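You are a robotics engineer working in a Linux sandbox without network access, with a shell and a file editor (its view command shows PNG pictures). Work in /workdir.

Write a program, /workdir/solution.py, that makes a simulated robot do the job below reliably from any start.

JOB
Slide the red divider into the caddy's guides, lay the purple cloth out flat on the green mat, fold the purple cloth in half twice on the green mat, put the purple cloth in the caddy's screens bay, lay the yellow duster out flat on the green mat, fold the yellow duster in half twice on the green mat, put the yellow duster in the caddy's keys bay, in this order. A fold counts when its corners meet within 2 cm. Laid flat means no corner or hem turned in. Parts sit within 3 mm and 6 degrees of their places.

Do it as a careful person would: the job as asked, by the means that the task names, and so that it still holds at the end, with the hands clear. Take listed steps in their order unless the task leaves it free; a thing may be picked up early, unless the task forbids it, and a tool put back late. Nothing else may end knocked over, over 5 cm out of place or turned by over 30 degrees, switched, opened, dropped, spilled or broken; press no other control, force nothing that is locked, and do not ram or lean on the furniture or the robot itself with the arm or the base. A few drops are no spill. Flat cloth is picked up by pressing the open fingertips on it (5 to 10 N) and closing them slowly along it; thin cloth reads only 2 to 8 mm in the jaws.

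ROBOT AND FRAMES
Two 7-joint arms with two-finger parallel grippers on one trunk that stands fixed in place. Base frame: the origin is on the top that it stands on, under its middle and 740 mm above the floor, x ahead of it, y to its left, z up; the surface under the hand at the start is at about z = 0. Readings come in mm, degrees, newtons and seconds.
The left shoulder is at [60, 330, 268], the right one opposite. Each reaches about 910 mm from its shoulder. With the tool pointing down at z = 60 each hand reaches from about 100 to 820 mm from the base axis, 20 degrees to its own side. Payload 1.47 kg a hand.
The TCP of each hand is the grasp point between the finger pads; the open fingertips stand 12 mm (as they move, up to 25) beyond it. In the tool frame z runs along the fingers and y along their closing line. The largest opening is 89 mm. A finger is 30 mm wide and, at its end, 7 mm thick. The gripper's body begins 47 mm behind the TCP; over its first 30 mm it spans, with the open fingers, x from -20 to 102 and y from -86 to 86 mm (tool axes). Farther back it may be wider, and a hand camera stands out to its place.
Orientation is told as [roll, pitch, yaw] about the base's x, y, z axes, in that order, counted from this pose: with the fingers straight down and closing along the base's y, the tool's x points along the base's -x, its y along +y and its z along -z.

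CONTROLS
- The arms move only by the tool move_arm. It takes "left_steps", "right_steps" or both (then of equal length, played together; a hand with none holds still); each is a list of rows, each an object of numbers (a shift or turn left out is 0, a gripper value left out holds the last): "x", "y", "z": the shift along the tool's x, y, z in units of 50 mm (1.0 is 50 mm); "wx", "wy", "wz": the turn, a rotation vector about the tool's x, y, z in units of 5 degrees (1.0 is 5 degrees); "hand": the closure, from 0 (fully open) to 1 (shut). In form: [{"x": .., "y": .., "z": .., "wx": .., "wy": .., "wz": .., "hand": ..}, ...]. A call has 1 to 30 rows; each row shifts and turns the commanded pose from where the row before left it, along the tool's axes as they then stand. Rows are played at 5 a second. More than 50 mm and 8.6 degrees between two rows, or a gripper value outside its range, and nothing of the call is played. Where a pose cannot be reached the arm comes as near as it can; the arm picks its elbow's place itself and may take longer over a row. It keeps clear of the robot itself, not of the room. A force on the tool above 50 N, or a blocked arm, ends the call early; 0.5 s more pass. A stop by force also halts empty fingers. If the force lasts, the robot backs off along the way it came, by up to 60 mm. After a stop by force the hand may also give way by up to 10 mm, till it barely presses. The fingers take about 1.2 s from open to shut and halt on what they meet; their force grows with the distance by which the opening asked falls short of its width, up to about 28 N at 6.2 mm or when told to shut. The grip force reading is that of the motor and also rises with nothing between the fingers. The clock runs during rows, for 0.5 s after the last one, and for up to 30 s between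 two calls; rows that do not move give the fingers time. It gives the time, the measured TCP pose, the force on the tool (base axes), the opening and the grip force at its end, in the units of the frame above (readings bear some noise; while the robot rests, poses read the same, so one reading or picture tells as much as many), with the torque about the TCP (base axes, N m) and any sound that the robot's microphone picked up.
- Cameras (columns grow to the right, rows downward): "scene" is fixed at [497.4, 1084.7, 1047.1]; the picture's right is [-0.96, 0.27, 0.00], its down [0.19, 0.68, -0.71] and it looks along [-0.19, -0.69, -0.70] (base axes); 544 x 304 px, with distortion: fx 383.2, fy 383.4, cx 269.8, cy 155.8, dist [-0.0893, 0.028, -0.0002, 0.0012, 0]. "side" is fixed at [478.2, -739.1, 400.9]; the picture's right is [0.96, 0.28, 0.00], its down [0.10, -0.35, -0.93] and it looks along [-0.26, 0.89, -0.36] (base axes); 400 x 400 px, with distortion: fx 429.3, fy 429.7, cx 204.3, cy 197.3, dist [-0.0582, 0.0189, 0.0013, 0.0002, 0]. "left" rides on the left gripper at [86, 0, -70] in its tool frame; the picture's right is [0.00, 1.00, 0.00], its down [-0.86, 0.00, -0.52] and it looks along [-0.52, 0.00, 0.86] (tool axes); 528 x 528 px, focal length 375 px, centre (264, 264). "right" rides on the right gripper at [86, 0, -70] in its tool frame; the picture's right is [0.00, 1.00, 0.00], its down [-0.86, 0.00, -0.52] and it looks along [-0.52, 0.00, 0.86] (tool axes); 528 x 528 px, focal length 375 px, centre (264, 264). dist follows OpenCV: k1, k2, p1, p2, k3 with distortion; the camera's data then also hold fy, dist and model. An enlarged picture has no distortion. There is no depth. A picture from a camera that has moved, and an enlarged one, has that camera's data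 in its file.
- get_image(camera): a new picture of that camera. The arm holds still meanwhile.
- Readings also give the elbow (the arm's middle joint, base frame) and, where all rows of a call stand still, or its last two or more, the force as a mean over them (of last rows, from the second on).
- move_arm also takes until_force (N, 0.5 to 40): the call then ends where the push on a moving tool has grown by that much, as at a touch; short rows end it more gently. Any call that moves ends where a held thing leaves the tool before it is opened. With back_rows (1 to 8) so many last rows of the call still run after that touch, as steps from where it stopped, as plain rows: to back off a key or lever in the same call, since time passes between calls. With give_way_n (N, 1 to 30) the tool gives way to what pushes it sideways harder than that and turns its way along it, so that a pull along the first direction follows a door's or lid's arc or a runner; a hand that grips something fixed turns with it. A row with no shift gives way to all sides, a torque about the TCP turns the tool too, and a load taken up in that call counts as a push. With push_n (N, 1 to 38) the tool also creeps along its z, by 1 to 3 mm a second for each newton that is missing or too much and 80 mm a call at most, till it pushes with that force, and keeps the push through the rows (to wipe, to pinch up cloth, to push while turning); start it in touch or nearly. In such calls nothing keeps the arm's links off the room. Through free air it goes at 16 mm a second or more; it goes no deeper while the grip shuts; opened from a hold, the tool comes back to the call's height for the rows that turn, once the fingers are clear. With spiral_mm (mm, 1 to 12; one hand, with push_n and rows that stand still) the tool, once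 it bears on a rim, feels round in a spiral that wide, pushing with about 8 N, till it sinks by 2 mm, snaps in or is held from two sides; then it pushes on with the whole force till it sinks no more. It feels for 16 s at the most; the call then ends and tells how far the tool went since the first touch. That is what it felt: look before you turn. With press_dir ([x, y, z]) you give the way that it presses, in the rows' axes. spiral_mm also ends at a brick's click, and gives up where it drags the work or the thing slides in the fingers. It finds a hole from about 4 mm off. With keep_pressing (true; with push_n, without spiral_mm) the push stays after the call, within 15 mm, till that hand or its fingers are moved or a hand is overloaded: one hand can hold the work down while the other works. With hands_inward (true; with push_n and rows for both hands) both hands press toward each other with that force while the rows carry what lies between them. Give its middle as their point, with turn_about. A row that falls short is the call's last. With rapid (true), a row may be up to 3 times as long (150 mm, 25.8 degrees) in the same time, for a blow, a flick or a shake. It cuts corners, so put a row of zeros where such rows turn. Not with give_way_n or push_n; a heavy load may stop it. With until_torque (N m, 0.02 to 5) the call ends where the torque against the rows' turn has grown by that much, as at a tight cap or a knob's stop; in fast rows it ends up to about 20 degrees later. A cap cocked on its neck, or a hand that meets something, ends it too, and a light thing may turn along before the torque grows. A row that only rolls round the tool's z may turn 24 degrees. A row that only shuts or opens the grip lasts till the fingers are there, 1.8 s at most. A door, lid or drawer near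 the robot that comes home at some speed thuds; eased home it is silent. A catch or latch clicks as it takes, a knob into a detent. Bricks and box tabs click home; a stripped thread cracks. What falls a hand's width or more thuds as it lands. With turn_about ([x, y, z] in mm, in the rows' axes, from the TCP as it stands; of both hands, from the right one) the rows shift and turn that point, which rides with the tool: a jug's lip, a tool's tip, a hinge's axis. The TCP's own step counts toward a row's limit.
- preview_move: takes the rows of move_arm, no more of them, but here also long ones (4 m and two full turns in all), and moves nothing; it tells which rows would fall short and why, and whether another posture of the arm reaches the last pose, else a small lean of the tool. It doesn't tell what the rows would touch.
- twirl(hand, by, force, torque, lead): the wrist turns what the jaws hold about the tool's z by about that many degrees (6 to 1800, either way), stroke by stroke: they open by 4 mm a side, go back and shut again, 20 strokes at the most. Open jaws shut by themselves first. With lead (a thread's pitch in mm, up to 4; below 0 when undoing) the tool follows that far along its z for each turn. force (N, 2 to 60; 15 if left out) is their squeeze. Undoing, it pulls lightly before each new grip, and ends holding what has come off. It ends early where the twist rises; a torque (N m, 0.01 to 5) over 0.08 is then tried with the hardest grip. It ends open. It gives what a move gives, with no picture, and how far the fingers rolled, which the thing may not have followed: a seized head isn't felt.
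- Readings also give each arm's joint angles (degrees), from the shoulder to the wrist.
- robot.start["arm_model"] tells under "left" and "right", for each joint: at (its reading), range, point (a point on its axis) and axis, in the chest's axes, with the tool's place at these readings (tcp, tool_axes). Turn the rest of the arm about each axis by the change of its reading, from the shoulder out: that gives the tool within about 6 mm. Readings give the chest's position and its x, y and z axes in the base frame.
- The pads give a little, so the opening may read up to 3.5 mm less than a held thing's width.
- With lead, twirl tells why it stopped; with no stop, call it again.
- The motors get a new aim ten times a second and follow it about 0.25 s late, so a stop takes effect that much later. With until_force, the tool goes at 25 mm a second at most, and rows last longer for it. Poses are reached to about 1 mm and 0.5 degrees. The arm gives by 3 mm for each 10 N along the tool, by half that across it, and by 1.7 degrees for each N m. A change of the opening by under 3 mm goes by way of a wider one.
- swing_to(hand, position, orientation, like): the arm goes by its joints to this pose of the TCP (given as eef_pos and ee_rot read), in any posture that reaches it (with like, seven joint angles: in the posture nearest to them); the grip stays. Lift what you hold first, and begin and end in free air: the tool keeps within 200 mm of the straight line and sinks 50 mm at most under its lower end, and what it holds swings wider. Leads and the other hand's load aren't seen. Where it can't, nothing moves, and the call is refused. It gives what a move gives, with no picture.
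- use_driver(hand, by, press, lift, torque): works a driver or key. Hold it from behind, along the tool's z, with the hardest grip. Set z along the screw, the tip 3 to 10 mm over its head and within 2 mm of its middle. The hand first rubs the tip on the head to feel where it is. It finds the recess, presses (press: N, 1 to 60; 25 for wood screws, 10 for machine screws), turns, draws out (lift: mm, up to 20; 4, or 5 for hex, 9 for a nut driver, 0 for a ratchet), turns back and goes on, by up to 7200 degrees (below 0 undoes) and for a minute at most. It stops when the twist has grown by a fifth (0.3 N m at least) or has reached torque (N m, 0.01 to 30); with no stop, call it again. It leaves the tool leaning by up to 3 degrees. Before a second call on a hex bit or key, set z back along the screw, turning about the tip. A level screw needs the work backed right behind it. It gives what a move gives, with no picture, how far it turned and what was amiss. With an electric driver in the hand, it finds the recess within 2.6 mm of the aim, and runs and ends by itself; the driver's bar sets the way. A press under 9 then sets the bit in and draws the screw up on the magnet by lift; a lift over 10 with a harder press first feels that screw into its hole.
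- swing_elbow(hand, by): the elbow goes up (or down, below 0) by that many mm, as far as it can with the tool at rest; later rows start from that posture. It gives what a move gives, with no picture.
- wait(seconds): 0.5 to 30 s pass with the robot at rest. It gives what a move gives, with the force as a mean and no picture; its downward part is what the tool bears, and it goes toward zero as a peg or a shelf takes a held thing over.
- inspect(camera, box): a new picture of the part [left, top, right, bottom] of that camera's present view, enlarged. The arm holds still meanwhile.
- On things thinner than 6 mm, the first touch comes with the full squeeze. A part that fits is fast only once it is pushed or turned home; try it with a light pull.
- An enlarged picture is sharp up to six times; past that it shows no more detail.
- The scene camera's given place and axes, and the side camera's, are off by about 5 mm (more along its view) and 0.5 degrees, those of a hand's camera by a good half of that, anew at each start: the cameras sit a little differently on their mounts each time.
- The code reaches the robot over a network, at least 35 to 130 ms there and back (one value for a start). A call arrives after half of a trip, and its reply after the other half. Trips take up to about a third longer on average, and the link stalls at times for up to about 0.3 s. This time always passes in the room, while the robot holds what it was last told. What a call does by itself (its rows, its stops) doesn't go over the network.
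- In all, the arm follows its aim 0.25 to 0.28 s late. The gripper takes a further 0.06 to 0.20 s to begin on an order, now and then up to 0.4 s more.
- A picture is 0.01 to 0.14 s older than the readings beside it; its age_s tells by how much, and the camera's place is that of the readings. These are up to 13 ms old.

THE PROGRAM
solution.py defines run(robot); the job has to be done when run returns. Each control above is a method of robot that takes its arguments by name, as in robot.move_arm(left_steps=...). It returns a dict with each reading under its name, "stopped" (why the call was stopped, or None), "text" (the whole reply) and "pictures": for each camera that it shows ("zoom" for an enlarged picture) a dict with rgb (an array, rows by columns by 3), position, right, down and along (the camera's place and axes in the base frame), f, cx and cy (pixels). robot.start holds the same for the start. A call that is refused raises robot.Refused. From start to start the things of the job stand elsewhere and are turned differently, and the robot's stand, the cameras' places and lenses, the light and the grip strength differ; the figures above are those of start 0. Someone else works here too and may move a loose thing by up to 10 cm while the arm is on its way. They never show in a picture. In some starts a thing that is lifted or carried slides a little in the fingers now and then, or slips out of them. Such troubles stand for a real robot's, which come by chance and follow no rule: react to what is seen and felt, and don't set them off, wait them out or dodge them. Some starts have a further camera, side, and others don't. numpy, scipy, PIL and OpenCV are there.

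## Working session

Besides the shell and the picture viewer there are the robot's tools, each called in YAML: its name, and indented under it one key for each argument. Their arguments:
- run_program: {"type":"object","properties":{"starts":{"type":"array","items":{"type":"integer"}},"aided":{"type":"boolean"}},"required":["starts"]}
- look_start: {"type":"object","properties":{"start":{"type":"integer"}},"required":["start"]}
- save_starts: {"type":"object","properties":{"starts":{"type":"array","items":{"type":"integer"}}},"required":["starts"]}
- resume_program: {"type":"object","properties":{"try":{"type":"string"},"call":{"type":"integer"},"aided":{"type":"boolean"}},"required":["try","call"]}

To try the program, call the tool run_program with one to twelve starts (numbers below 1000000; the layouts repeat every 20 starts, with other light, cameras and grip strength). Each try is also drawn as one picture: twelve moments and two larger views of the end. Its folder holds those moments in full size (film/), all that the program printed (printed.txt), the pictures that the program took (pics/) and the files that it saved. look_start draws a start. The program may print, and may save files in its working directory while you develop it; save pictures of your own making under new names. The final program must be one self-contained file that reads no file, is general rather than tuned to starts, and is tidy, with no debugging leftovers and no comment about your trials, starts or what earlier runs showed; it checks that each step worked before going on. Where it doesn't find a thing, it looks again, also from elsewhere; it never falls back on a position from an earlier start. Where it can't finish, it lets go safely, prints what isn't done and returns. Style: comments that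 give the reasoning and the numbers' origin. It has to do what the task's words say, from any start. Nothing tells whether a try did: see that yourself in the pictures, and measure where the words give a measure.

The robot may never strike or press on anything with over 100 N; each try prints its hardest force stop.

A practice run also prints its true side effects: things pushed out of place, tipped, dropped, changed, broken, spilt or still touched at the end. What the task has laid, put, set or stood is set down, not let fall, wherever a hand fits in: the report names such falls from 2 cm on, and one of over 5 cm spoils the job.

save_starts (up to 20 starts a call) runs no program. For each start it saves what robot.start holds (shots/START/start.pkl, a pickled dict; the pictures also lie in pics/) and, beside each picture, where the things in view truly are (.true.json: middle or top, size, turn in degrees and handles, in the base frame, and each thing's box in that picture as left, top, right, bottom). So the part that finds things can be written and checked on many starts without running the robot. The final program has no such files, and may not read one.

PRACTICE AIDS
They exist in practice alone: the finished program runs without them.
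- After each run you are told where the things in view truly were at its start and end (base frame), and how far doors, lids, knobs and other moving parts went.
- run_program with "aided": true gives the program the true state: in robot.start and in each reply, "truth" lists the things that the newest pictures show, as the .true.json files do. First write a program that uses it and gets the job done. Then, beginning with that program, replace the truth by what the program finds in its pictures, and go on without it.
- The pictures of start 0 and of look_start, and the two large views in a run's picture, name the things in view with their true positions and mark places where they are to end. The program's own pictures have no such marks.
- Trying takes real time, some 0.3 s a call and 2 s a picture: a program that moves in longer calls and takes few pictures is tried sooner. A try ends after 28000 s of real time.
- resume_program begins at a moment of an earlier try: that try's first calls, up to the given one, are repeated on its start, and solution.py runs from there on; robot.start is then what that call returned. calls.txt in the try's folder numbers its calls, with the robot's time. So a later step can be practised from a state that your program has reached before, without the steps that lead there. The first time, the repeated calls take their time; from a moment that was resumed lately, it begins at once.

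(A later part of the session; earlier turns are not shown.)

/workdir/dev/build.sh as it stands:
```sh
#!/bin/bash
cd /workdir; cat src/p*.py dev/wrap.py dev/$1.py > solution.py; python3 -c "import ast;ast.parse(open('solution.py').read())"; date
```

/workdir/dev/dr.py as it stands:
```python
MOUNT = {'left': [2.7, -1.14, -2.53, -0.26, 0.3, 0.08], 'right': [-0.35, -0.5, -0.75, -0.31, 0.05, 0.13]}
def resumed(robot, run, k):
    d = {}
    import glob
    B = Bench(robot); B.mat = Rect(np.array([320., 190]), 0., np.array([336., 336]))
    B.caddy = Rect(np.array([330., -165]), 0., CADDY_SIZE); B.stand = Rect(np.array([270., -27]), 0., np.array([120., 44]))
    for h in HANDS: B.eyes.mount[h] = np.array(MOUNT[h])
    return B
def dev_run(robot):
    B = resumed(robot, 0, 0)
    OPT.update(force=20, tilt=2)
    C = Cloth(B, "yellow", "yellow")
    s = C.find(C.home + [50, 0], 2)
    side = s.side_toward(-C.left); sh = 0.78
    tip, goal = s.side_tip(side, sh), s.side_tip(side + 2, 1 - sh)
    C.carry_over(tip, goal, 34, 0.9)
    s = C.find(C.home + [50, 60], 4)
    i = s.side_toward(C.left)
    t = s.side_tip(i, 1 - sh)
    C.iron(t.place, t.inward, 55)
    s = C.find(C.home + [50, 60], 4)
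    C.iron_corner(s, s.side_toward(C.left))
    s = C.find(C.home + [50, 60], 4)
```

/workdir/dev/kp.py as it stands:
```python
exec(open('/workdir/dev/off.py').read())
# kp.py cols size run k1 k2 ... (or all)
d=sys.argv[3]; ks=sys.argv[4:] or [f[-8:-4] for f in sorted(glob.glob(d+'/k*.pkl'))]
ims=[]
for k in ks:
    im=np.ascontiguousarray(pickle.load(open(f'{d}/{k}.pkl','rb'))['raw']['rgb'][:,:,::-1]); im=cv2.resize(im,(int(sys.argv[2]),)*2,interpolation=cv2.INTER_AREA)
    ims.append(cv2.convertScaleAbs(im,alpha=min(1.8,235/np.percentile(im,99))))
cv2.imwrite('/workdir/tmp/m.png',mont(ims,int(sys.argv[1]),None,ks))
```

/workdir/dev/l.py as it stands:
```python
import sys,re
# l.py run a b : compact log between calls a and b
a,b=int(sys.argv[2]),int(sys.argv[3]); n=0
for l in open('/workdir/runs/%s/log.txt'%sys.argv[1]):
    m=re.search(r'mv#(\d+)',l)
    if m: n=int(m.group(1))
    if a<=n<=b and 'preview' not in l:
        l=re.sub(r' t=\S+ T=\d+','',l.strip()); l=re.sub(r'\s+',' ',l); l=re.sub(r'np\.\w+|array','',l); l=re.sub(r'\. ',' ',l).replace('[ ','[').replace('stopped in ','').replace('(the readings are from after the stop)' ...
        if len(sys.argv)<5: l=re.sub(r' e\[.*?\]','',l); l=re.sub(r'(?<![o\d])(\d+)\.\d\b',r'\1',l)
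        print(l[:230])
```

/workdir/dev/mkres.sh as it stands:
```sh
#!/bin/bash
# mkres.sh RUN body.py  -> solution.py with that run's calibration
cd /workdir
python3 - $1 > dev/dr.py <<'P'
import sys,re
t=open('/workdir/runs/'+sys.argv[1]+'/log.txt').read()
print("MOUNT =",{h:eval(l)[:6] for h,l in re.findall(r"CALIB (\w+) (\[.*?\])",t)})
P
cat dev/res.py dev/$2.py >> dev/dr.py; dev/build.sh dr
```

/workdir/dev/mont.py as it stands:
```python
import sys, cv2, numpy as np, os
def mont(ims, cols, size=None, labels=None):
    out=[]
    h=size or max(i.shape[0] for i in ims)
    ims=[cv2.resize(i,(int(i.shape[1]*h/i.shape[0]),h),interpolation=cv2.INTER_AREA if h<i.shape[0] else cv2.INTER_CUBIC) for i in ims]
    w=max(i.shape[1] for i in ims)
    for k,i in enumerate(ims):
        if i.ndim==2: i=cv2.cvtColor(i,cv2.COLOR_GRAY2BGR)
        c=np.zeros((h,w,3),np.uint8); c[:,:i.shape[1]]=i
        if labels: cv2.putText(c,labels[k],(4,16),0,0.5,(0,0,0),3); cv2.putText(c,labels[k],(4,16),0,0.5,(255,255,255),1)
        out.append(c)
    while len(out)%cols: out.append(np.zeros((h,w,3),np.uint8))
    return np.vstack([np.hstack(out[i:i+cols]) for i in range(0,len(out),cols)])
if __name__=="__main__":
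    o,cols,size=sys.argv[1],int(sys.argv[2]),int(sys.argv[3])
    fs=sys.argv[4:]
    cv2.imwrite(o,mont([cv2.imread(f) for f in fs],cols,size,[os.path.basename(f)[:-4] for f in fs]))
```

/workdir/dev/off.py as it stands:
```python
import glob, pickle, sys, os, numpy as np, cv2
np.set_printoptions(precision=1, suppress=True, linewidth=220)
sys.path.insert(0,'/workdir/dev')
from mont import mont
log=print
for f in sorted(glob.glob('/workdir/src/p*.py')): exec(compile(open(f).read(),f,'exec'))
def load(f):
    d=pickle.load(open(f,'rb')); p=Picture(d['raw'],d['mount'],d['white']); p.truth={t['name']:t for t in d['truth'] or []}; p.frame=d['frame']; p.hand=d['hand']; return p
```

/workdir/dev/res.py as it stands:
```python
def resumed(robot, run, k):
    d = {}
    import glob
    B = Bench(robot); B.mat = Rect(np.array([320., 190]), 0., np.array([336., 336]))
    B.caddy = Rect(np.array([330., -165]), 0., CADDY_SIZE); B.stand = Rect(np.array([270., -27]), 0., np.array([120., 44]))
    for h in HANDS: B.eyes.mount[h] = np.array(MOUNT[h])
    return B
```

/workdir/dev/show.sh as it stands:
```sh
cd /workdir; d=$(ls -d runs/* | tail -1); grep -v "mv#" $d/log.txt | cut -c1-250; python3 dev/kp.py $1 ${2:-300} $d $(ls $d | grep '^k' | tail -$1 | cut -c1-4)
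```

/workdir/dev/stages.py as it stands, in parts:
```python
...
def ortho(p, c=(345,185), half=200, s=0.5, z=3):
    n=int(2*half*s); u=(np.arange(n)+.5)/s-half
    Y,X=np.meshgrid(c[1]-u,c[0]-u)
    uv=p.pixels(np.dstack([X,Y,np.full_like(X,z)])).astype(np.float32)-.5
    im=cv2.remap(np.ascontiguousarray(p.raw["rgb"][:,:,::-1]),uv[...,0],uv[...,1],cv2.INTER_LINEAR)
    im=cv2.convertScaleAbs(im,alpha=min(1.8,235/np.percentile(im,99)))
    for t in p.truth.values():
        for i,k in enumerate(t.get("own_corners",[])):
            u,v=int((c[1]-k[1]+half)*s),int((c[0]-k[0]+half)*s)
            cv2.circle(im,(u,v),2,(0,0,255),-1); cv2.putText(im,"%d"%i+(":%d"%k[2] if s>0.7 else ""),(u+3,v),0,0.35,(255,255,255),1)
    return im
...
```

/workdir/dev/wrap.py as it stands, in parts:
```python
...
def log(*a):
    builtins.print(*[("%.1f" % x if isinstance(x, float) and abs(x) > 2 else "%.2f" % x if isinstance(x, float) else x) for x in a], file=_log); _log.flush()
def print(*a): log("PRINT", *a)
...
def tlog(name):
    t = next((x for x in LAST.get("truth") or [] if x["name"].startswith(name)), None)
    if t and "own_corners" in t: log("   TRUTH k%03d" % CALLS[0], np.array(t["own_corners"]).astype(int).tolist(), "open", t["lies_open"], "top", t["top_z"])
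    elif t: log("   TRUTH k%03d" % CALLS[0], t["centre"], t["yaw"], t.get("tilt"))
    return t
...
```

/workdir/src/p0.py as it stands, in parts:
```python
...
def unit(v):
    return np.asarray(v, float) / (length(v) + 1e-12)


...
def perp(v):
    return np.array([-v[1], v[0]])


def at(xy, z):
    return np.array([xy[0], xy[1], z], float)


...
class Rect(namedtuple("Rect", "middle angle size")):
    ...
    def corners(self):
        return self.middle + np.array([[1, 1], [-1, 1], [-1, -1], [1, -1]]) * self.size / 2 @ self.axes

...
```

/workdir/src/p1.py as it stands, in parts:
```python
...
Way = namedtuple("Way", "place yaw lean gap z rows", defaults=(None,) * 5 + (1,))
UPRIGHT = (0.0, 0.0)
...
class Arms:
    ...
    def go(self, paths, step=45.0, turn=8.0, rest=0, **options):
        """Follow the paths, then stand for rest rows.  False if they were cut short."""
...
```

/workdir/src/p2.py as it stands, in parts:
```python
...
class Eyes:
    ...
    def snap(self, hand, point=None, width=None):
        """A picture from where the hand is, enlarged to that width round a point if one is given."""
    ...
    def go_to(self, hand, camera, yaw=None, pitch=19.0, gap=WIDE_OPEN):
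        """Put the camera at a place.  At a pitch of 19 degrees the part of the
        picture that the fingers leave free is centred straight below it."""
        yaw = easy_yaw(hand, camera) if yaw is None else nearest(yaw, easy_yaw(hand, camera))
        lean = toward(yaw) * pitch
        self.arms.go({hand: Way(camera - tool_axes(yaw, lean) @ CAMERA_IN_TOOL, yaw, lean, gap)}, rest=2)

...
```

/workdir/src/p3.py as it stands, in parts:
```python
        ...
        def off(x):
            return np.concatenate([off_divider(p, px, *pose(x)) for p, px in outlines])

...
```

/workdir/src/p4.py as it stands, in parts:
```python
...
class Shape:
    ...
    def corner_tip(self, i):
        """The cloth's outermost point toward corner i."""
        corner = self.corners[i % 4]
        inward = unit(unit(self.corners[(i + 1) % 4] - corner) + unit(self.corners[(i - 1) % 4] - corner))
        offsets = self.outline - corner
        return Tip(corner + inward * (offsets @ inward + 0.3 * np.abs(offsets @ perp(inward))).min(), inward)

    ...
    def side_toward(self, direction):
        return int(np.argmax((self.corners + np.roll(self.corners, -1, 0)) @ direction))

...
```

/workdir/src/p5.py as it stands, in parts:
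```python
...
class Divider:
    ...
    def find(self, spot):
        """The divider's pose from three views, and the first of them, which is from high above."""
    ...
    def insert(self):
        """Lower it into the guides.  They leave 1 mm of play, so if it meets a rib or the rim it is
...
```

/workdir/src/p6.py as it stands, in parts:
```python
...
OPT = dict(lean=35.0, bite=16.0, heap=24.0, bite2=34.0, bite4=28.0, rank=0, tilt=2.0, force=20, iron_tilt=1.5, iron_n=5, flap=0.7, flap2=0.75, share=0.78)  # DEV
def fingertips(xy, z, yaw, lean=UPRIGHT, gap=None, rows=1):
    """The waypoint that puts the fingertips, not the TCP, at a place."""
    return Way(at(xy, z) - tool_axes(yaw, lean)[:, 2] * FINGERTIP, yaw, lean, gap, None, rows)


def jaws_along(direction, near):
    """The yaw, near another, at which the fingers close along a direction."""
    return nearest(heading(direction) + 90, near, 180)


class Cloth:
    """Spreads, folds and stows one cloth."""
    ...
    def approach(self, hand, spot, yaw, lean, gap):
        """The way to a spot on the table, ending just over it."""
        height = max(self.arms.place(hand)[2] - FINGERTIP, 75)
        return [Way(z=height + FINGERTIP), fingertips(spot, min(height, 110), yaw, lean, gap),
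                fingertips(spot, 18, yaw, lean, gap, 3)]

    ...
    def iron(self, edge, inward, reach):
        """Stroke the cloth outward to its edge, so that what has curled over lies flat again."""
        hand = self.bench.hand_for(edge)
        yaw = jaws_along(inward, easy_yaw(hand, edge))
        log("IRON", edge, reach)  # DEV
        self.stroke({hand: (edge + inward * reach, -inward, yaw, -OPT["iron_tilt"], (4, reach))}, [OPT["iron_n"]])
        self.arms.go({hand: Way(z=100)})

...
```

```bash
cd /workdir && for f in runs/028_*; do grep -H "other arm" $f/log.txt | sed -E 's/runs.028_start//; s/.log.txt: +//; s/ t=\S+ T=[0-9]+//; s/ e\[[^]]*\]//g; s/ F\[[^]]*\]//g; s/\.[0-9]?//g; s/ +/ /g; s/the force on the tool passed its limit at//; s/\(the readings.*//; s/STOP stopped in//' | head -4; done | cut -c1-170
```

```text
20mv#326 30 l [317 256 322 -91 -2 1] o1 r [332 118 321 -93 2 -1 ] o1 {'until_force': 2}  row 2 (left hand): the force on the tool changed by as much as was asked (hand on
20mv#489 30 l [ 320 287 323 -269 -1 6] o1 r [330 91 319 -91 1 -5] o2 {'until_force': 2}  row 3 (left hand): the force on the tool changed by as much as was asked (hand on
20mv#502 30 l [324 265 321 -88 2 1] o1 r [310 126 322 -86 -2 -0] o1 {'until_force': 2}  row 2 (left hand): the force on the tool changed by as much as was asked (hand on 
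20mv#718 30 l [ 319 263 319 -271 -0 -0] o2 r [323 118 320 -91 0 0] o2 {'until_force': 2}  row 2 (left hand): the force on the tool changed by as much as was asked (hand o
21mv#95 14 l [ 372 91 219 -216 -7 2 ] o23 r [ 302 -20 179 -140 4 0] o24  row 8 (left hand):  57 N 
21mv#98 10 l [ 388 100 230 -226 -5 2] o30 r [ 312 -1 197 -141 7 -0] o30  row 4 (right hand):  57 N 
21mv#101 10 l [ 398 101 241 -232 -3 3] o38 r [ 322 6 211 -142 8 -0] o32  row 4 (right hand):  58 N 
21preview 5 right hand would fall short: row 2 (row 2: the arm would meet the other arm; short by 24 mm and 2 degrees; another posture of the arm reaches the last pose)
22mv#96 19 l [ 318 287 310 -267 1 5] o2 r [336 90 310 -92 1 -6] o2  row 19 (left hand):  51 N 
22mv#97 27 l [ 318 287 311 -267 1 4] o2 r [339 87 310 -93 1 -5] o2 {'until_force': 2}  row 1 (left hand): the force on the tool changed by as much as was asked (hand on t
22mv#463 30 l [323 267 322 -88 1 1] o2 r [309 118 320 -86 -2 -1] o1 {'until_force': 2}  row 2 (left hand): the force on the tool changed by as much as was asked (hand on 
22mv#476 30 l [325 271 322 -88 2 1] o2 r [311 114 322 -86 -2 -1] o1 {'until_force': 2}  row 2 (left hand): the force on the tool changed by as much as was asked (hand on 
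23mv#148 30 l [ 323 276 320 -267 1 0] o1 r [311 110 322 -87 -1 -0] o2 {'until_force': 2}  row 2 (left hand): the force on the tool changed by as much as was asked (hand o
23mv#294 30 l [317 263 320 -91 -2 0] o2 r [332 110 321 -93 1 -1 ] o1 {'until_force': 2}  row 2 (left hand): the force on the tool changed by as much as was asked (hand on
23mv#718 30 l [328 266 322 -88 2 5 ] o1 r [321 117 319 -87 -2 -4] o1 {'until_force': 2}  row 2 (left hand): the force on the tool changed by as much as was asked (hand on
23mv#756 30 l [321 271 319 -89 0 0] o1 r [321 109 319 -89 -0 -0] o1 {'until_force': 2}  row 2 (left hand): the force on the tool changed by as much as was asked (hand on 
24mv#790 14 l [ 380 168 195 -226 -6 3] o24 r [ 307 44 155 -133 5 -1] o23  row 9 (left hand):  63 N 
24mv#793 9 l [ 387 185 202 -234 -3 3] o30 r [ 320 66 164 -132 5 -0] o30  row 4 (right hand):  54 N 
24mv#796 9 l [ 399 198 182 -240 -1 4] o37 r [ 341 84 138 -133 5 -1] o38  row 5 (right hand):  55 N 
24mv#815 29 l [ 326 278 320 -267 1 -0] o2 r [313 99 320 -87 -0 -0] o2 {'until_force': 2}  row 2 (left hand): the force on the tool changed by as much as was asked (hand o
25mv#298 30 l [ 320 260 320 -269 0 0] o1 r [315 119 320 -88 -1 0] o1 {'until_force': 2}  row 2 (left hand): the force on the tool changed by as much as was asked (hand on
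25mv#299 20 l [ 386 247 108 -245 20 8] o1 r [ 371 141 104 -113 21 -8] o1  row 18 (right hand):  52 N 
25mv#300 25 l [ 390 247 105 -243 20 10] o1 r [ 376 141 103 -115 21 -10] o1 {'until_force': 8}  row 3 (right hand): the force on the tool changed by as much as was asked (
25mv#302 8 r [ 370 107 155 -113 21 -1] o14  row 4 (left hand):  70 N 
26mv#84 25 l [ 325 294 309 -265 3 1] o1 r [337 85 307 -88 -1 -4 ] o1 {'until_force': 2}  row 2 (left hand): the force on the tool changed by as much as was asked (hand on
26mv#295 19 l [ 349 95 242 -229 -10 2] o23 r [ 318 -37 191 -102 4 -2] o24  row 10 (right hand):  50 N 
26mv#298 14 l [ 348 98 271 -239 -8 3 ] o30 r [325 -26 219 -96 6 -3] o26  row 5 (right hand):  50 N 
26mv#301 13 l [ 358 103 282 -249 -6 5] o37 r [335 -16 226 -92 9 -4] o38  row 5 (right hand):  57 N 
27preview 6 right hand would fall short: row 3, 4, 5, 6 (row 3: the arm would meet the other arm; short by 83 mm and 0 degrees; no clear posture reaches the last pose fro
27preview 7 right hand would fall short: row 4, 5, 6, 7 (row 4: the arm would meet the other arm; short by 83 mm and 34 degrees; no clear posture reaches the last pose fr
28mv#217 30 l [316 247 323 -90 -3 2] o1 r [340 122 322 -97 3 -2] o2 {'until_force': 2}  row 2 (left hand): the force on the tool changed by as much as was asked (hand on 
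28mv#236 30 l [325 265 320 -88 1 1] o1 r [310 121 321 -86 -2 -0] o2 {'until_force': 2}  row 2 (left hand): the force on the tool changed by as much as was asked (hand on 
29mv#538 30 l [ 259 268 88 -105 0 0] o1 r [ 360 237 99 -110 -0 0 ] o1 {'until_force': 2}  row 1 (left hand): the force on the tool changed by as much as was asked (hand o
29mv#560 30 l [329 255 322 -89 3 4] o2 r [306 133 318 -84 -3 -3] o1 {'until_force': 2}  row 3 (left hand): the force on the tool changed by as much as was asked (hand on 
29mv#561 20 l [201 258 280 -89 14 3] o2 r [185 135 277 -85 8 -4] o1  row 7 (right hand):  57 N 
29mv#616 19 l [ 334 177 203 -194 -0 6] o1 r [ 410 55 204 -106 0 -7] o1  row 9 (left hand):  50 N 
30mv#442 30 l [323 269 321 -88 1 2] o1 r [319 112 321 -88 -1 -1] o2 {'until_force': 2}  row 2 (left hand): the force on the tool changed by as much as was asked (hand on 
30mv#917 28 l [ 324 292 322 -268 0 3] o1 r [321 89 316 -89 -1 -2] o1 {'until_force': 2}  row 1 (left hand): the force on the tool changed by as much as was asked (hand on
30mv#979 11 l [ 281 155 299 -186 -15 6] o32  row 4 (right hand):  58 N 
30mv#982 11 l [ 275 138 312 -191 -14 8] o38  row 5 (right hand):  69 N 
31mv#106 25 l [ 321 295 320 -270 -0 0] o1 r [325 85 321 -91 0 -2] o1 {'until_force': 2}  row 2 (left hand): the force on the tool changed by as much as was asked (hand on
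31mv#125 30 l [324 262 320 -88 2 0] o1 r [310 119 320 -86 -2 -1 ] o2 {'until_force': 2}  row 2 (left hand): the force on the tool changed by as much as was asked (hand on
31mv#220 30 l [ 317 276 319 -273 -1 -0] o1 r [328 99 321 -92 1 0] o1 {'until_force': 2}  row 2 (left hand): the force on the tool changed by as much as was asked (hand on
31mv#271 30 l [327 258 319 -87 2 1] o1 r [312 127 319 -86 -2 -0] o1 {'until_force': 2}  row 2 (left hand): the force on the tool changed by as much as was asked (hand on 
```

```bash
cd /workdir && PACK=1 python3 dev/stages.py 0.55 8 runs/028_start20:0:8 runs/028_start25:0:16 runs/028_start28:0:8
```

```text
(no output)
```

View /workdir/tmp/m.png

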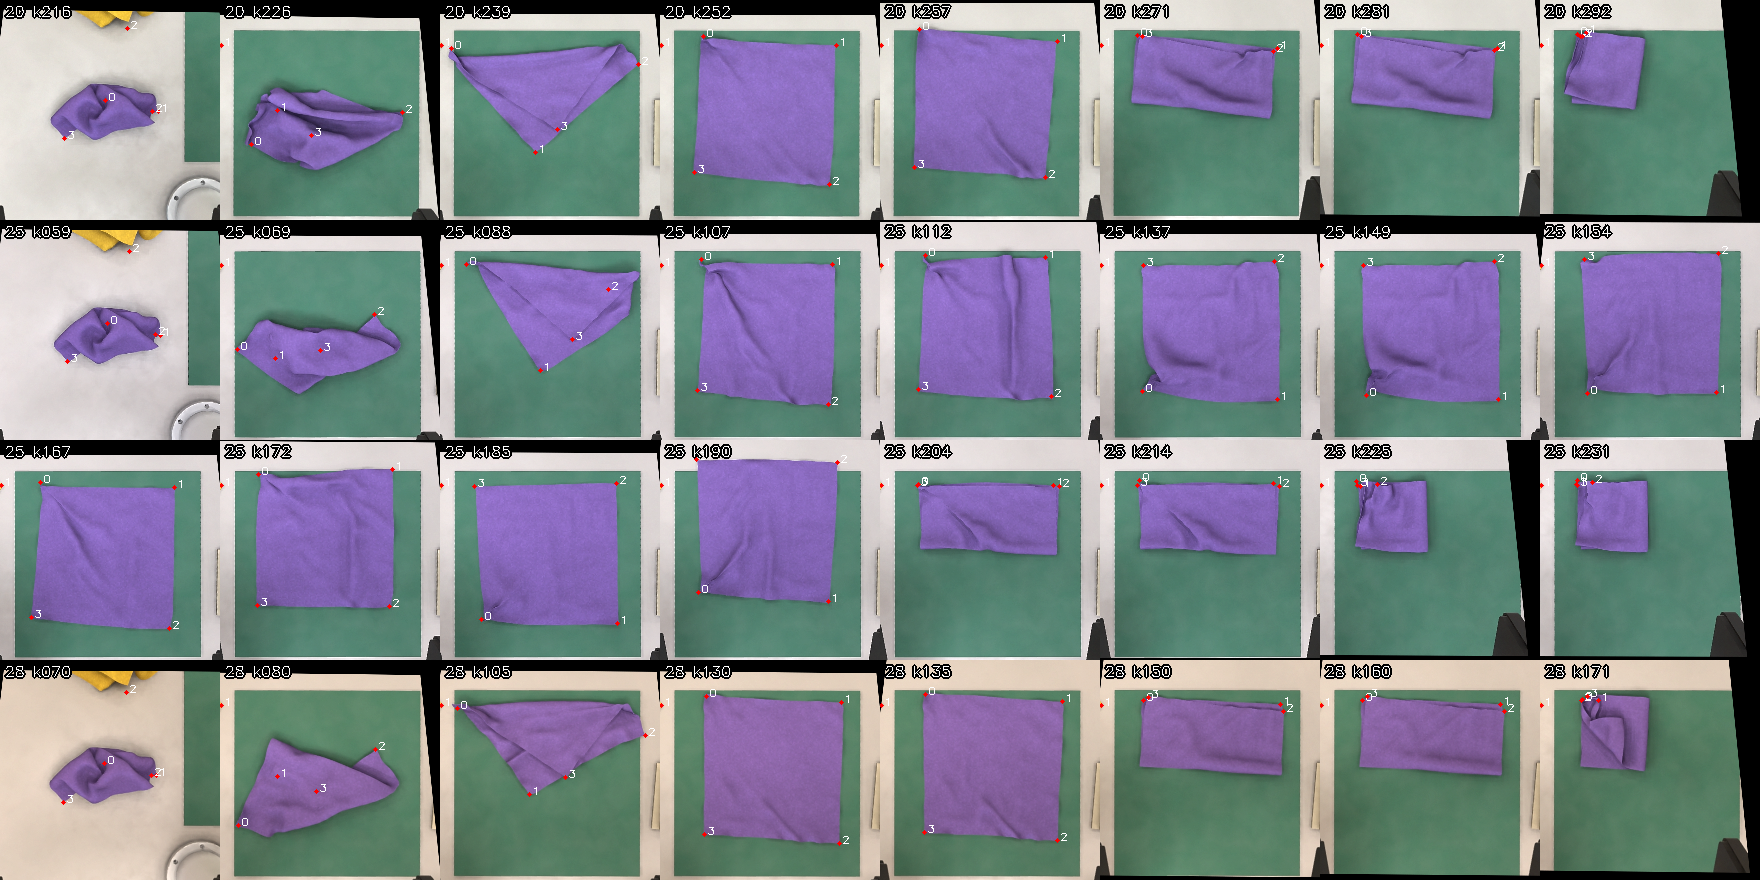

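```bash
cd /workdir && cat > dev/takes.py <<'P'
import glob,re,sys,numpy as np
def parse(l):
    out={}
    for h,p,e,F,o in re.findall(r" ([lr]) \[(.*?)\] e\[(.*?)\] F\[(.*?)\] o([\d.-]+)",l):
        f=lambda s:np.array([float(x) for x in s.split()])
        out[{'l':'left','r':'right'}[h]]=dict(p=f(p),e=f(e),F=f(F),o=float(o))
    return out
R=[]
for f in sorted(glob.glob('/workdir/runs/%s_*/log.txt'%sys.argv[1])):
    L=open(f).read().split('\n'); mv=[]; c=None; fresh=False; kind=''
    for i,l in enumerate(L):
        m=re.match(r"\s*TRUTH k\d+ (\[\[.*\]\]) open (\S+)",l)
        if m: c=np.array(eval(m.group(1)),float)+0.5; op=float(m.group(2)); fresh=True
        if 'mv#' in l: mv.append(l)
        if l.startswith('TAKE'):
            g=eval(l[l.index('{'):]); bite=float(l.split()[1])
            if 'push_n' in mv[-2] and 'push_n' in mv[-3]:
                for h in g:
                    a,b,d=parse(mv[-4])[h],parse(mv[-3])[h],parse(mv[-1])[h]
                    y=np.radians(a['p'][3]+90); n=np.array([np.cos(y),np.sin(y)]); n*=np.sign(n@(d['p'][:2]-a['p'][:2]))
                    k=c[np.argmin(np.linalg.norm(c[:,:2]-a['p'][:2],axis=1))]; r=k[:2]-a['p'][:2]
                    lost=any('left the tool' in x and '(%s hand)'%h in x for x in L[i+1:i+6] if 'mv#' in x)
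                    R.append(dict(run=f.split('_start')[1][:-8],call=int(re.search(r'mv#(\d+)',mv[-3]).group(1)),h=h,bite=bite,fresh=fresh,op=op,along=r@n,side=abs(r@[-n[1],n[0]]),z=k[2],spike='STOP' in mv[-3] or 'STOP' in mv[-2],g=g[h],z1=b['p'][2],F1=b['F'][2],o1=b['o'],moved=(b['p'][:2]-a['p'][:2])@n,lost=lost))
            fresh=False
def rate(name,S):
    if S: print("%-34s n=%3d miss %.2f weak %.2f lost %.2f"%(name,len(S),np.mean([r['g']<=.7 for r in S]),np.mean([.7<r['g']<1.45 for r in S]),np.mean([r['lost'] and r['g']>.7 for r in S])))
if __name__=="__main__":
    S=[r for r in R if r['fresh'] and r['bite']==16]; rate('all',S)
    rate('spike',[r for r in S if r['spike']]); S=[r for r in S if not r['spike']]
    rate('no true corner',[r for r in S if np.hypot(r['along'],r['side'])>15]); S=[r for r in S if np.hypot(r['along'],r['side'])<=15]
    for lo,hi in ((0,4),(4,7),(7,12),(12,18),(18,60)): rate('z %d-%d'%(lo,hi),[r for r in S if lo<=r['z']<hi])
    for lo,hi in ((-15,-9),(-9,-7),(-7,-5),(-5,-3),(-3,0),(0,15)): rate('along %d %d'%(lo,hi),[r for r in S if lo<=r['along']<hi])
    for lo,hi in ((-15,4),(4,6),(6,8),(8,20)): rate('moved %d %d'%(lo,hi),[r for r in S if lo<=r['moved']<hi])
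    for h in ('left','right'): rate(h,[r for r in S if r['h']==h])
    for s in sorted({r['run'] for r in S}): rate(s,[r for r in S if r['run']==s])
    for b in (23,30): rate('bite %d'%b,[r for r in R if r['bite']==b and not r['spike']])
    for lo,hi in ((.7,1.2),(1.2,1.5),(1.5,1.7),(1.7,1.9),(1.9,2.3),(2.3,20)): rate('g %.1f'%lo,[r for r in R if lo<r['g']<=hi])
P
python3 dev/takes.py 028
```

```text
all                                n=514 miss 0.30 weak 0.17 lost 0.04
spike                              n= 38 miss 0.39 weak 0.21 lost 0.03
no true corner                     n=113 miss 0.39 weak 0.10 lost 0.02
z 0-4                              n=103 miss 0.34 weak 0.11 lost 0.08
z 4-7                              n= 51 miss 0.14 weak 0.25 lost 0.06
z 7-12                             n= 85 miss 0.20 weak 0.25 lost 0.07
z 12-18                            n= 79 miss 0.25 weak 0.19 lost 0.04
z 18-60                            n= 45 miss 0.36 weak 0.18 lost 0.00
along -15 -9                       n=  1 miss 0.00 weak 1.00 lost 1.00
along -9 -7                        n= 12 miss 0.33 weak 0.25 lost 0.25
along -7 -5                        n= 44 miss 0.18 weak 0.32 lost 0.07
along -5 -3                        n= 92 miss 0.20 weak 0.20 lost 0.09
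along -3 0                         n=115 miss 0.33 weak 0.15 lost 0.03
along 0 15                         n= 99 miss 0.27 weak 0.15 lost 0.02
moved -15 4                        n=  3 miss 0.00 weak 0.67 lost 0.00
moved 4 6                          n= 14 miss 0.36 weak 0.00 lost 0.07
moved 6 8                          n= 55 miss 0.44 weak 0.16 lost 0.02
moved 8 20                         n=291 miss 0.23 weak 0.20 lost 0.06
left                               n=176 miss 0.30 weak 0.19 lost 0.07
right                              n=187 miss 0.22 weak 0.18 lost 0.04
20                                 n= 22 miss 0.23 weak 0.32 lost 0.00
21                                 n= 33 miss 0.33 weak 0.18 lost 0.03
22                                 n= 31 miss 0.23 weak 0.23 lost 0.13
23                                 n= 42 miss 0.26 weak 0.14 lost 0.10
24                                 n= 41 miss 0.20 weak 0.10 lost 0.07
25                                 n= 49 miss 0.27 weak 0.12 lost 0.04
26                                 n= 15 miss 0.27 weak 0.20 lost 0.07
27                                 n= 28 miss 0.25 weak 0.21 lost 0.04
28                                 n= 26 miss 0.23 weak 0.31 lost 0.04
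29                                 n= 25 miss 0.36 weak 0.16 lost 0.00
30                                 n= 37 miss 0.30 weak 0.22 lost 0.05
31                                 n= 14 miss 0.21 weak 0.21 lost 0.07
bite 23                            n=160 miss 0.30 weak 0.09 lost 0.04
bite 30                            n= 51 miss 0.18 weak 0.16 lost 0.00
g 0.7                              n= 47 miss 0.00 weak 1.00 lost 0.28
g 1.2                              n=146 miss 0.00 weak 0.49 lost 0.06
g 1.5                              n=145 miss 0.00 weak 0.00 lost 0.05
g 1.7                              n= 94 miss 0.00 weak 0.00 lost 0.01
g 1.9                              n=122 miss 0.00 weak 0.00 lost 0.01
g 2.3                              n= 55 miss 0.00 weak 0.00 lost 0.02
```

```bash
cd /workdir && sed -i "s/k=c\[np.argmin(np.linalg.norm(c\[:,:2\]-a\['p'\]\[:2\],axis=1))\];/ki=np.argmin(np.linalg.norm(c[:,:2]-a['p'][:2],axis=1)); k=c[ki];/; s/R.append(dict(run/R.append(dict(ki=ki,run/" dev/takes.py && python3 - <<'P'
import sys; sys.argv=['x','028']; sys.path.insert(0,'dev')
from takes import *
S=[r for r in R if not r['spike'] and np.hypot(r['along'],r['side'])<=20]
for b in (16,23,30):
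  for par in (0,1):
    for lo,hi in ((0,5),(5,60)): rate('bite %d corner %d z %d'%(b,par,lo),[r for r in S if r['bite']==b and r['ki']%2==par and lo<=r['z']<hi])
P
python3 - <<'P'
exec(open('/workdir/dev/off.py').read())
ims=[]
for f in ['028_start25/k112','028_start25/k167','028_start20/k226']:
    im=np.ascontiguousarray(pickle.load(open(f'runs/{f}.pkl','rb'))['raw']['rgb'][:,:,::-1]); print(im.shape); g=im.mean(2).astype(np.float32); g=cv2.GaussianBlur(g,(0,0),1.2)
    m=np.median(g[200:330,200:330]); g=np.clip((g-m)*7+128,0,255).astype(np.uint8); ims.append(cv2.resize(cv2.cvtColor(g,cv2.COLOR_GRAY2BGR),(500,500)))
cv2.imwrite('tmp/m.png',mont(ims,3,None,['a','b','c']))
P
```

```text
bite 16 corner 0 z 0               n= 65 miss 0.51 weak 0.20 lost 0.14
bite 16 corner 0 z 5               n=130 miss 0.36 weak 0.26 lost 0.08
bite 16 corner 1 z 0               n= 57 miss 0.09 weak 0.04 lost 0.00
bite 16 corner 1 z 5               n=128 miss 0.10 weak 0.17 lost 0.00
bite 23 corner 0 z 0               n= 36 miss 0.31 weak 0.17 lost 0.06
bite 23 corner 0 z 5               n= 56 miss 0.38 weak 0.09 lost 0.02
bite 23 corner 1 z 0               n= 11 miss 0.18 weak 0.00 lost 0.09
bite 23 corner 1 z 5               n= 18 miss 0.17 weak 0.17 lost 0.11
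bite 30 corner 0 z 0               n= 12 miss 0.08 weak 0.25 lost 0.00
bite 30 corner 0 z 5               n= 23 miss 0.13 weak 0.22 lost 0.00
bite 30 corner 1 z 0               n=  3 miss 0.33 weak 0.00 lost 0.00
bite 30 corner 1 z 5               n=  2 miss 0.00 weak 0.00 lost 0.00
(528, 528, 3)
(528, 528, 3)
(528, 528, 3)
```

View /workdir/tmp/m.png

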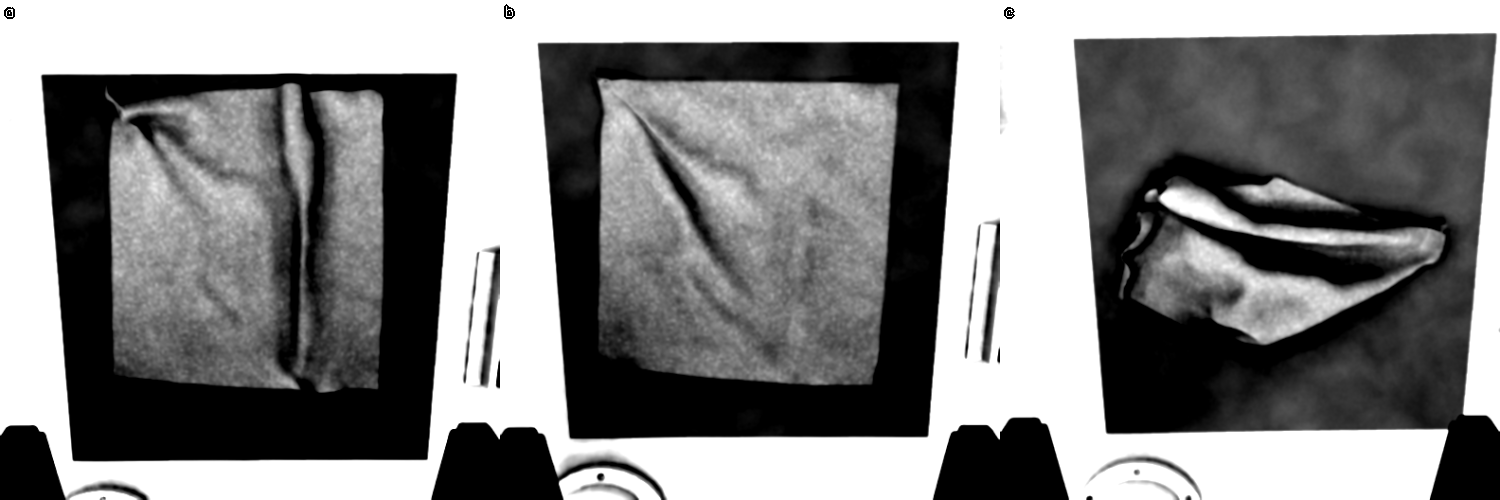

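```bash
cd /workdir && cat > dev/d4.py <<'P'
def close_up(B, C, spot, note, hand="left"):
    B.eyes.go_to(hand, at(spot + [-30, 0], 200), -180)
    B.eyes.snap(hand, at(spot, 5), 120); log("NOTE", note); return np.array(tlog(C.colour)["own_corners"])
def dev_run(robot):
    B = resumed(robot, 0, 0); A = B.arms
    OPT.update(force=10, tilt=1.0)
    C = Cloth(B, "purple", "purple")
    s = C.find(C.home)
    i = s.side_toward(C.left); k = s.corners[i]; n = s.corner_tip(i).inward; v = k + 25 * n
    a, b = unit(s.corners[(i + 1) % 4] - k), unit(s.corners[i - 1] - k)
    close_up(B, C, v, "start")
    # spread across the ridge
    for d in (40, 18):
        yaw = jaws_along(perp(n), -200)
        A.go({"left": C.approach("left", k + n * d, yaw, UPRIGHT, 4)}); A.go({"left": fingertips(k + n * d, 7, yaw, rows=3)})
        A.go({"left": [Way(rows=6)] + [Way(gap=g) for g in range(8, 56, 4)]}, push_n=6); A.go({"left": Way(z=100)})
        close_up(B, C, v, "across")
    C.iron(k + 12 * a, b, 55); close_up(B, C, v, "hem a")
    C.iron(k + 12 * b, a, 55); close_up(B, C, v, "hem b")
    s = C.find(C.home)
P
dev/mkres.sh 028_start25 d4
```

```text
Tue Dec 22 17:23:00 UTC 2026
```

resume_program:
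  try: "028_start25"
  call: 167
  aided: true

```text
start 25: the program ran to its end; ended at 403 s after 32 calls; force stops 2, the hardest at 50 N; side effects: none; picture: runs/029_start25/film.png
truly, at the start (base frame, mm): red divider middle [286.0, -30.0, 34.0], turned -1.0 degrees; purple cloth middle [249.0, 497.0, 20.0], its own corners [[263.0, 506.0, 1.0], [242.0, 410.0, 1.0], [243.0, 420.0, 2.0], [193.0, 580.0, 1.0]], 21% lying open; green mat top [320.0, 190.0, 2.0], turned 90.0 degrees; caddy's screens bay top [240.0, -165.0, 4.0], turned -90.0 degrees; yellow duster middle [456.0, 494.0, 20.0], its own corners [[497.0, 484.0, 1.0], [463.0, 382.0, 1.0], [393.0, 466.0, 38.0], [493.0, 584.0, 1.0]], 28% lying open; caddy's keys bay top [420.0, -165.0, 4.0], turned -90.0 degrees; divider stand middle [286.0, -30.0, 11.0], turned -1.0 degrees; cleaning caddy middle [330.0, -165.0, 23.0], turned -90.0 degrees
truly, at the end (base frame, mm): red divider middle [330.0, -166.0, 33.0], turned 90.0 degrees; purple cloth middle [339.0, 200.0, 4.0], its own corners [[476.0, 301.0, 3.0], [459.0, 71.0, 3.0], [207.0, 80.0, 6.0], [225.0, 327.0, 8.0]], 95% lying open; green mat top [320.0, 190.0, 2.0], turned 90.0 degrees; caddy's screens bay top [240.0, -165.0, 4.0], turned -90.0 degrees; yellow duster middle [456.0, 494.0, 20.0], its own corners [[497.0, 484.0, 1.0], [463.0, 382.0, 1.0], [393.0, 466.0, 38.0], [493.0, 584.0, 1.0]], 28% lying open; caddy's keys bay top [420.0, -165.0, 4.0], turned -90.0 degrees; cleaning caddy middle [330.0, -165.0, 23.0], turned -90.0 degrees; divider stand middle [286.0, -31.0, 11.0], turned -1.0 degrees; lead plug middle [260.0, -408.0, 7.0], turned 0.0 degrees; lead plug middle [296.0, -428.0, 7.0], turned 0.0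 degrees; lead plug middle [188.0, -398.0, 7.0], turned 0.0 degrees; lead plug middle [224.0, -448.0, 7.0], turned 0.0 degrees
```

```bash
/workdir/dev/show.sh 6 280
```

```text
   TRUTH k004 [[467, 312, 5], [458, 67, 3], [203, 77, 6], [223, 327, 8]] open 0.96 top 15.0
SHAPE k004 cover 0.98 corners [[219, 327], [196, 71], [457, 67], [460, 307]] sides [257.2 261.  239.8 241.1] missing [2.8 7.9 1.5 2.6] crooked [2.7 0.7 0.8 1. ]
NOTE start
   TRUTH k006 [[467, 312, 5], [458, 67, 3], [203, 77, 6], [223, 327, 8]] open 0.96 top 15.0
NOTE across
   TRUTH k012 [[470, 296, 3], [458, 67, 3], [203, 77, 6], [223, 327, 8]] open 0.96 top 13.0
NOTE across
   TRUTH k018 [[473, 295, 3], [458, 67, 3], [203, 77, 6], [223, 327, 8]] open 0.96 top 13.0
IRON [447.7 308.1] 55
NOTE hem a
   TRUTH k024 [[472, 290, 3], [459, 71, 3], [207, 80, 6], [223, 327, 8]] open 0.94 top 16.0
IRON [459.5 295.1] 55
NOTE hem b
   TRUTH k030 [[476, 301, 3], [459, 71, 3], [207, 80, 6], [225, 327, 8]] open 0.95 top 15.0
   TRUTH k032 [[476, 301, 3], [459, 71, 3], [207, 80, 6], [225, 327, 8]] open 0.95 top 15.0
SHAPE k032 cover 0.97 corners [[200, 75], [456, 71], [464, 312], [222, 328]] sides [256.  240.7 243.3 254. ] missing [8.3 0.6 6.2 2.2] crooked [1.1 1.3 1.1 2.5]
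END real 516.0
```

View /workdir/tmp/m.png

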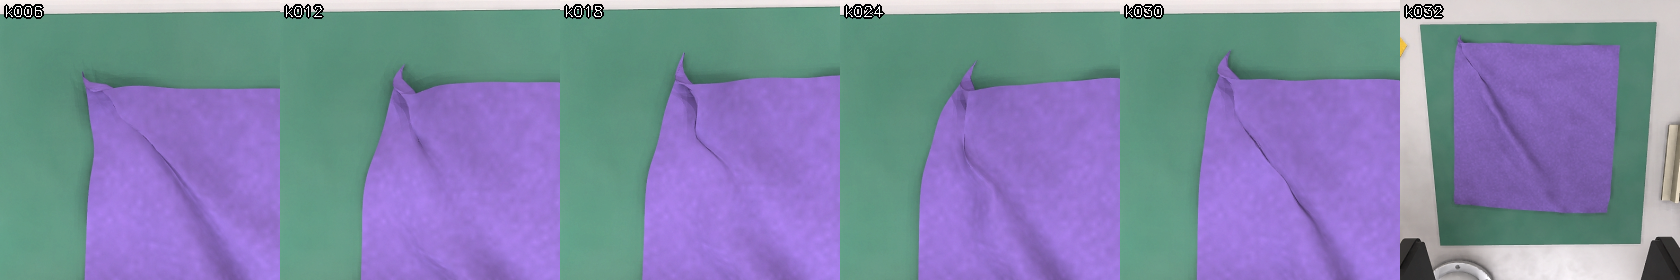

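```bash
cd /workdir && python3 dev/l.py 029_start25 7 23 x | grep -B1 "push_n" | cut -c1-200; cat runs/028_*/log.txt | grep "push_n.*passed its" | sed -E 's/.*mv#[0-9]+ ([0-9]+) .* ([lr]) \[ *\S+ +\S+ +(\S+) .*(o[0-9.]+) \{.push_n.: ([0-9]+).*row ([0-9]+) \((.).*at ([0-9]+) N \(the readings are from after the stop\)(.*)/n\1 row\6 \7 z\3 \2\4 p\5 \8N/' | tr '\n' ';' | cut -c1-1800; grep -h "push_n.*passed its" runs/028_start31/log.txt | head -2 | sed 's/.*STOP//'; grep -c . runs/028_start31/printed.txt; head -5 runs/028_start31/printed.txt
```

```text
mv#8 3 l [429.7 281.6 33.3 -138 -0 -0.1] e[-0.3 1.5 1.3] F[-0.3 -0.4 -0.2] o3.6
mv#9 18 l [430.2 281 25.6 -138 -0.2 0.1] e[0.2 0.9 -6.4] F[-0.4 0 4.8] o49.6 {'push_n': 6}
--
mv#14 3 l [445.9 295 31.1 -137.9 -0 -0 ] e[-0.4 0.1 -0.9] F[0.1 -0.6 0 ] o3.9
mv#15 18 l [446.4 294.2 25.2 -138 -0.1 0.2] e[0.1 -0.7 -6.8] F[-0.3 -0.3 4.8] o52.2 {'push_n': 6}
--
mv#20 3 l [447.2 255 32 -180.8 -0 -1.5] e[0 0.6 0 ] F[-0.4 -0.8 -0.2] o3.2
mv#21 18 l [448.2 278.4 25.9 -181.2 -0.2 -1.2] e[0.8 -1.5 -6.1] F[-0.4 -1.6 3.4] o54.8 {'push_n': 5}
n10 row10 l z29.2 ro5.1 p20 50N;n10 row9 l z28.3 ro16.2 p20 50N;n4 row4 l z28. lo1.6 p6 50N;n10 row9 l z28.3 lo25.7 p20 50N;n10 row9 l z28. ro16.6 p20 50N;n3 row1 l z28.3 ro16.6 p6 50N;n11 row9 l z28. ro23.4 p20 50N;n3 row1 l z28.6 ro4.9 p6 50N;n11 row11 r z28.3 ro14.5 p20 50N;n15 row5 l z28.2 lo3.1 p5 50N;n10 row9 l z28.2 ro12.1 p20 50N;n10 row10 l z29.3 ro5.1 p20 50N;n11 row10 l z27.7 lo28.5 p20 50N;n10 row10 l z28.7 ro5.8 p20 50N;n10 row10 l z28.3 ro8.0 p20 50N;n10 row9 r z28. ro10.9 p20 50N;n10 row10 l z28.2 ro8.0 p20 50N;n10 row10 l z28.5 ro6.8 p20 50N;n10 row10 l z27.7 lo23.3 p20 50N;n10 row9 l z28.1 ro16.4 p20 50N;n10 row9 l z27.7 lo25.9 p20 50N;n11 row11 l z28.3 lo12.8 p20 50N;n10 row9 l z28.7 ro12.1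 p20 50N;n10 row10 l z28.5 lo10.6 p20 50N;n10 row9 r z28.2 ro18.5 p20 50N;n10 row10 l z29.5 ro4.7 p20 50N;n10 row10 l z27.7 ro2.4 p20 50N;n3 row1 l z27.8 ro2.6 p6 50N;n10 row10 l z28.1 ro7.3 p20 50N;n10 row3 l z29. ro24.6 p20 50N;n10 row10 l z29.4 ro10.3 p20 50N;n10 row9 r z28.2 ro18.5 p20 50N;n10 row10 r z27.7 ro26.2 p20 50N;n11 row10 l z28.1 lo13.6 p20 50N;n10 row10 l z29.5 ro5.3 p20 50N;n10 row9 l z29.2 ro12.4 p20 50N;n3 row1 l z29.3 ro12.4 p6 50N;n10 row10 l z27.6 ro7.8 p20 50N;
 stopped in row 10 (left hand): the force on the tool passed its limit at 50 N (the readings are from after the stop); the commanded pose is now the me
 stopped in row 9 (left hand): the force on the tool passed its limit at 50 N (the readings are from after the stop); the commanded pose is now the mea
0
```

```bash
cd /workdir && cat > dev/at.py <<'P'
# at.py RUNNO MARK scale cols half [back]: the SHAPE picture before each MARK line
import sys; sys.path.insert(0,'/workdir/dev')
from stages import *
ims=[];L=[]
for d in sorted(glob.glob('/workdir/runs/%s_*'%sys.argv[1]),key=lambda d:int(d.split('start')[1])):
    ks=[]
    for l in open(d+'/log.txt'):
        m=re.match(r"SHAPE (k\d+) .*corners (\[\[.*?\]\])",l)
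        if m: ks.append((m.group(1),np.mean(eval(m.group(2)),0)))
        if re.match(sys.argv[2],l):
            for b in eval(sys.argv[6]) if len(sys.argv)>6 else [1]:
                k,c=ks[-b]; ims.append(ortho(load(d+'/'+k+'.pkl'),c,float(sys.argv[5]),float(sys.argv[3]),6)); L.append(d.split('start')[1]+' '+k)
cv2.imwrite('/workdir/tmp/m.png',mont(ims,int(sys.argv[4]),None,L))
P
sed -i 's/; cv2.putText(im,"%d"%i+(":%d"%k\[2\] if s>0.7 else ""),(u+3,v),0,0.35,(255,255,255),1)/; cv2.putText(im,"%d"%i,(u+3,v),0,0.35,(255,255,255),1)/' dev/stages.py
python3 dev/at.py 028 "FOLD2|STOWED" 1.15 7 90; grep -h -B3 "^FOLD2\|^STOWED" runs/028_*/log.txt | grep TRUTH | cut -c10-90
```

```text
k298 [[482, 317, 3], [491, 308, 17], [481, 320, 17], [479, 311, 6]] open 0.27 top
k463 [[474, 307, 3], [476, 295, 3], [487, 314, 3], [468, 308, 10]] open 0.26 top 
k883 [[475, 311, 8], [456, 324, 5], [472, 317, 3], [473, 312, 3]] open 0.27 top 3
k284 [[460, 289, 13], [452, 309, 3], [467, 302, 8], [452, 307, 11]] open 0.26 top
k406 [[467, 318, 5], [478, 298, 5], [464, 314, 3], [467, 309, 3]] open 0.27 top 3
k660 [[484, 308, 6], [486, 312, 8], [487, 100, 12], [480, 305, 11]] open 0.33 top
k525 [[478, 296, 4], [478, 312, 9], [472, 315, 4], [477, 308, 4]] open 0.25 top 2
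k538 [[288, -114, 7], [288, -110, 13], [278, -101, 14], [287, -108, 5]] open 0.26
k231 [[471, 317, 3], [465, 318, 13], [468, 289, 10], [462, 317, 4]] open 0.26 top
k244 [[321, -109, 5], [288, -97, 12], [306, -121, 13], [310, -101, 6]] open 0.24 
k581 [[473, 314, 3], [488, 257, 3], [477, 314, 11], [475, 312, 8]] open 0.29 top 
k1027 [[485, 323, 9], [481, 324, 9], [484, 318, 3], [487, 316, 16]] open 0.26 top
k1040 [[453, -97, 14], [464, -99, 13], [475, -103, 5], [462, -112, 21]] open 0.26
k177 [[473, 308, 7], [481, 301, 15], [470, 322, 11], [479, 298, 3]] open 0.26 top
k369 [[468, 318, 3], [461, 305, 7], [476, 325, 3], [473, 319, 3]] open 0.27 top 3
k501 [[491, 300, 9], [478, 307, 17], [485, 304, 5], [479, 313, 8]] open 0.25 top 
k514 [[316, -130, 9], [296, -125, 22], [301, -113, 8], [289, -108, 10]] open 0.26
k561 [[459, 314, 3], [461, 305, 4], [441, 340, 7], [465, 297, 3]] open 0.27 top 3
```

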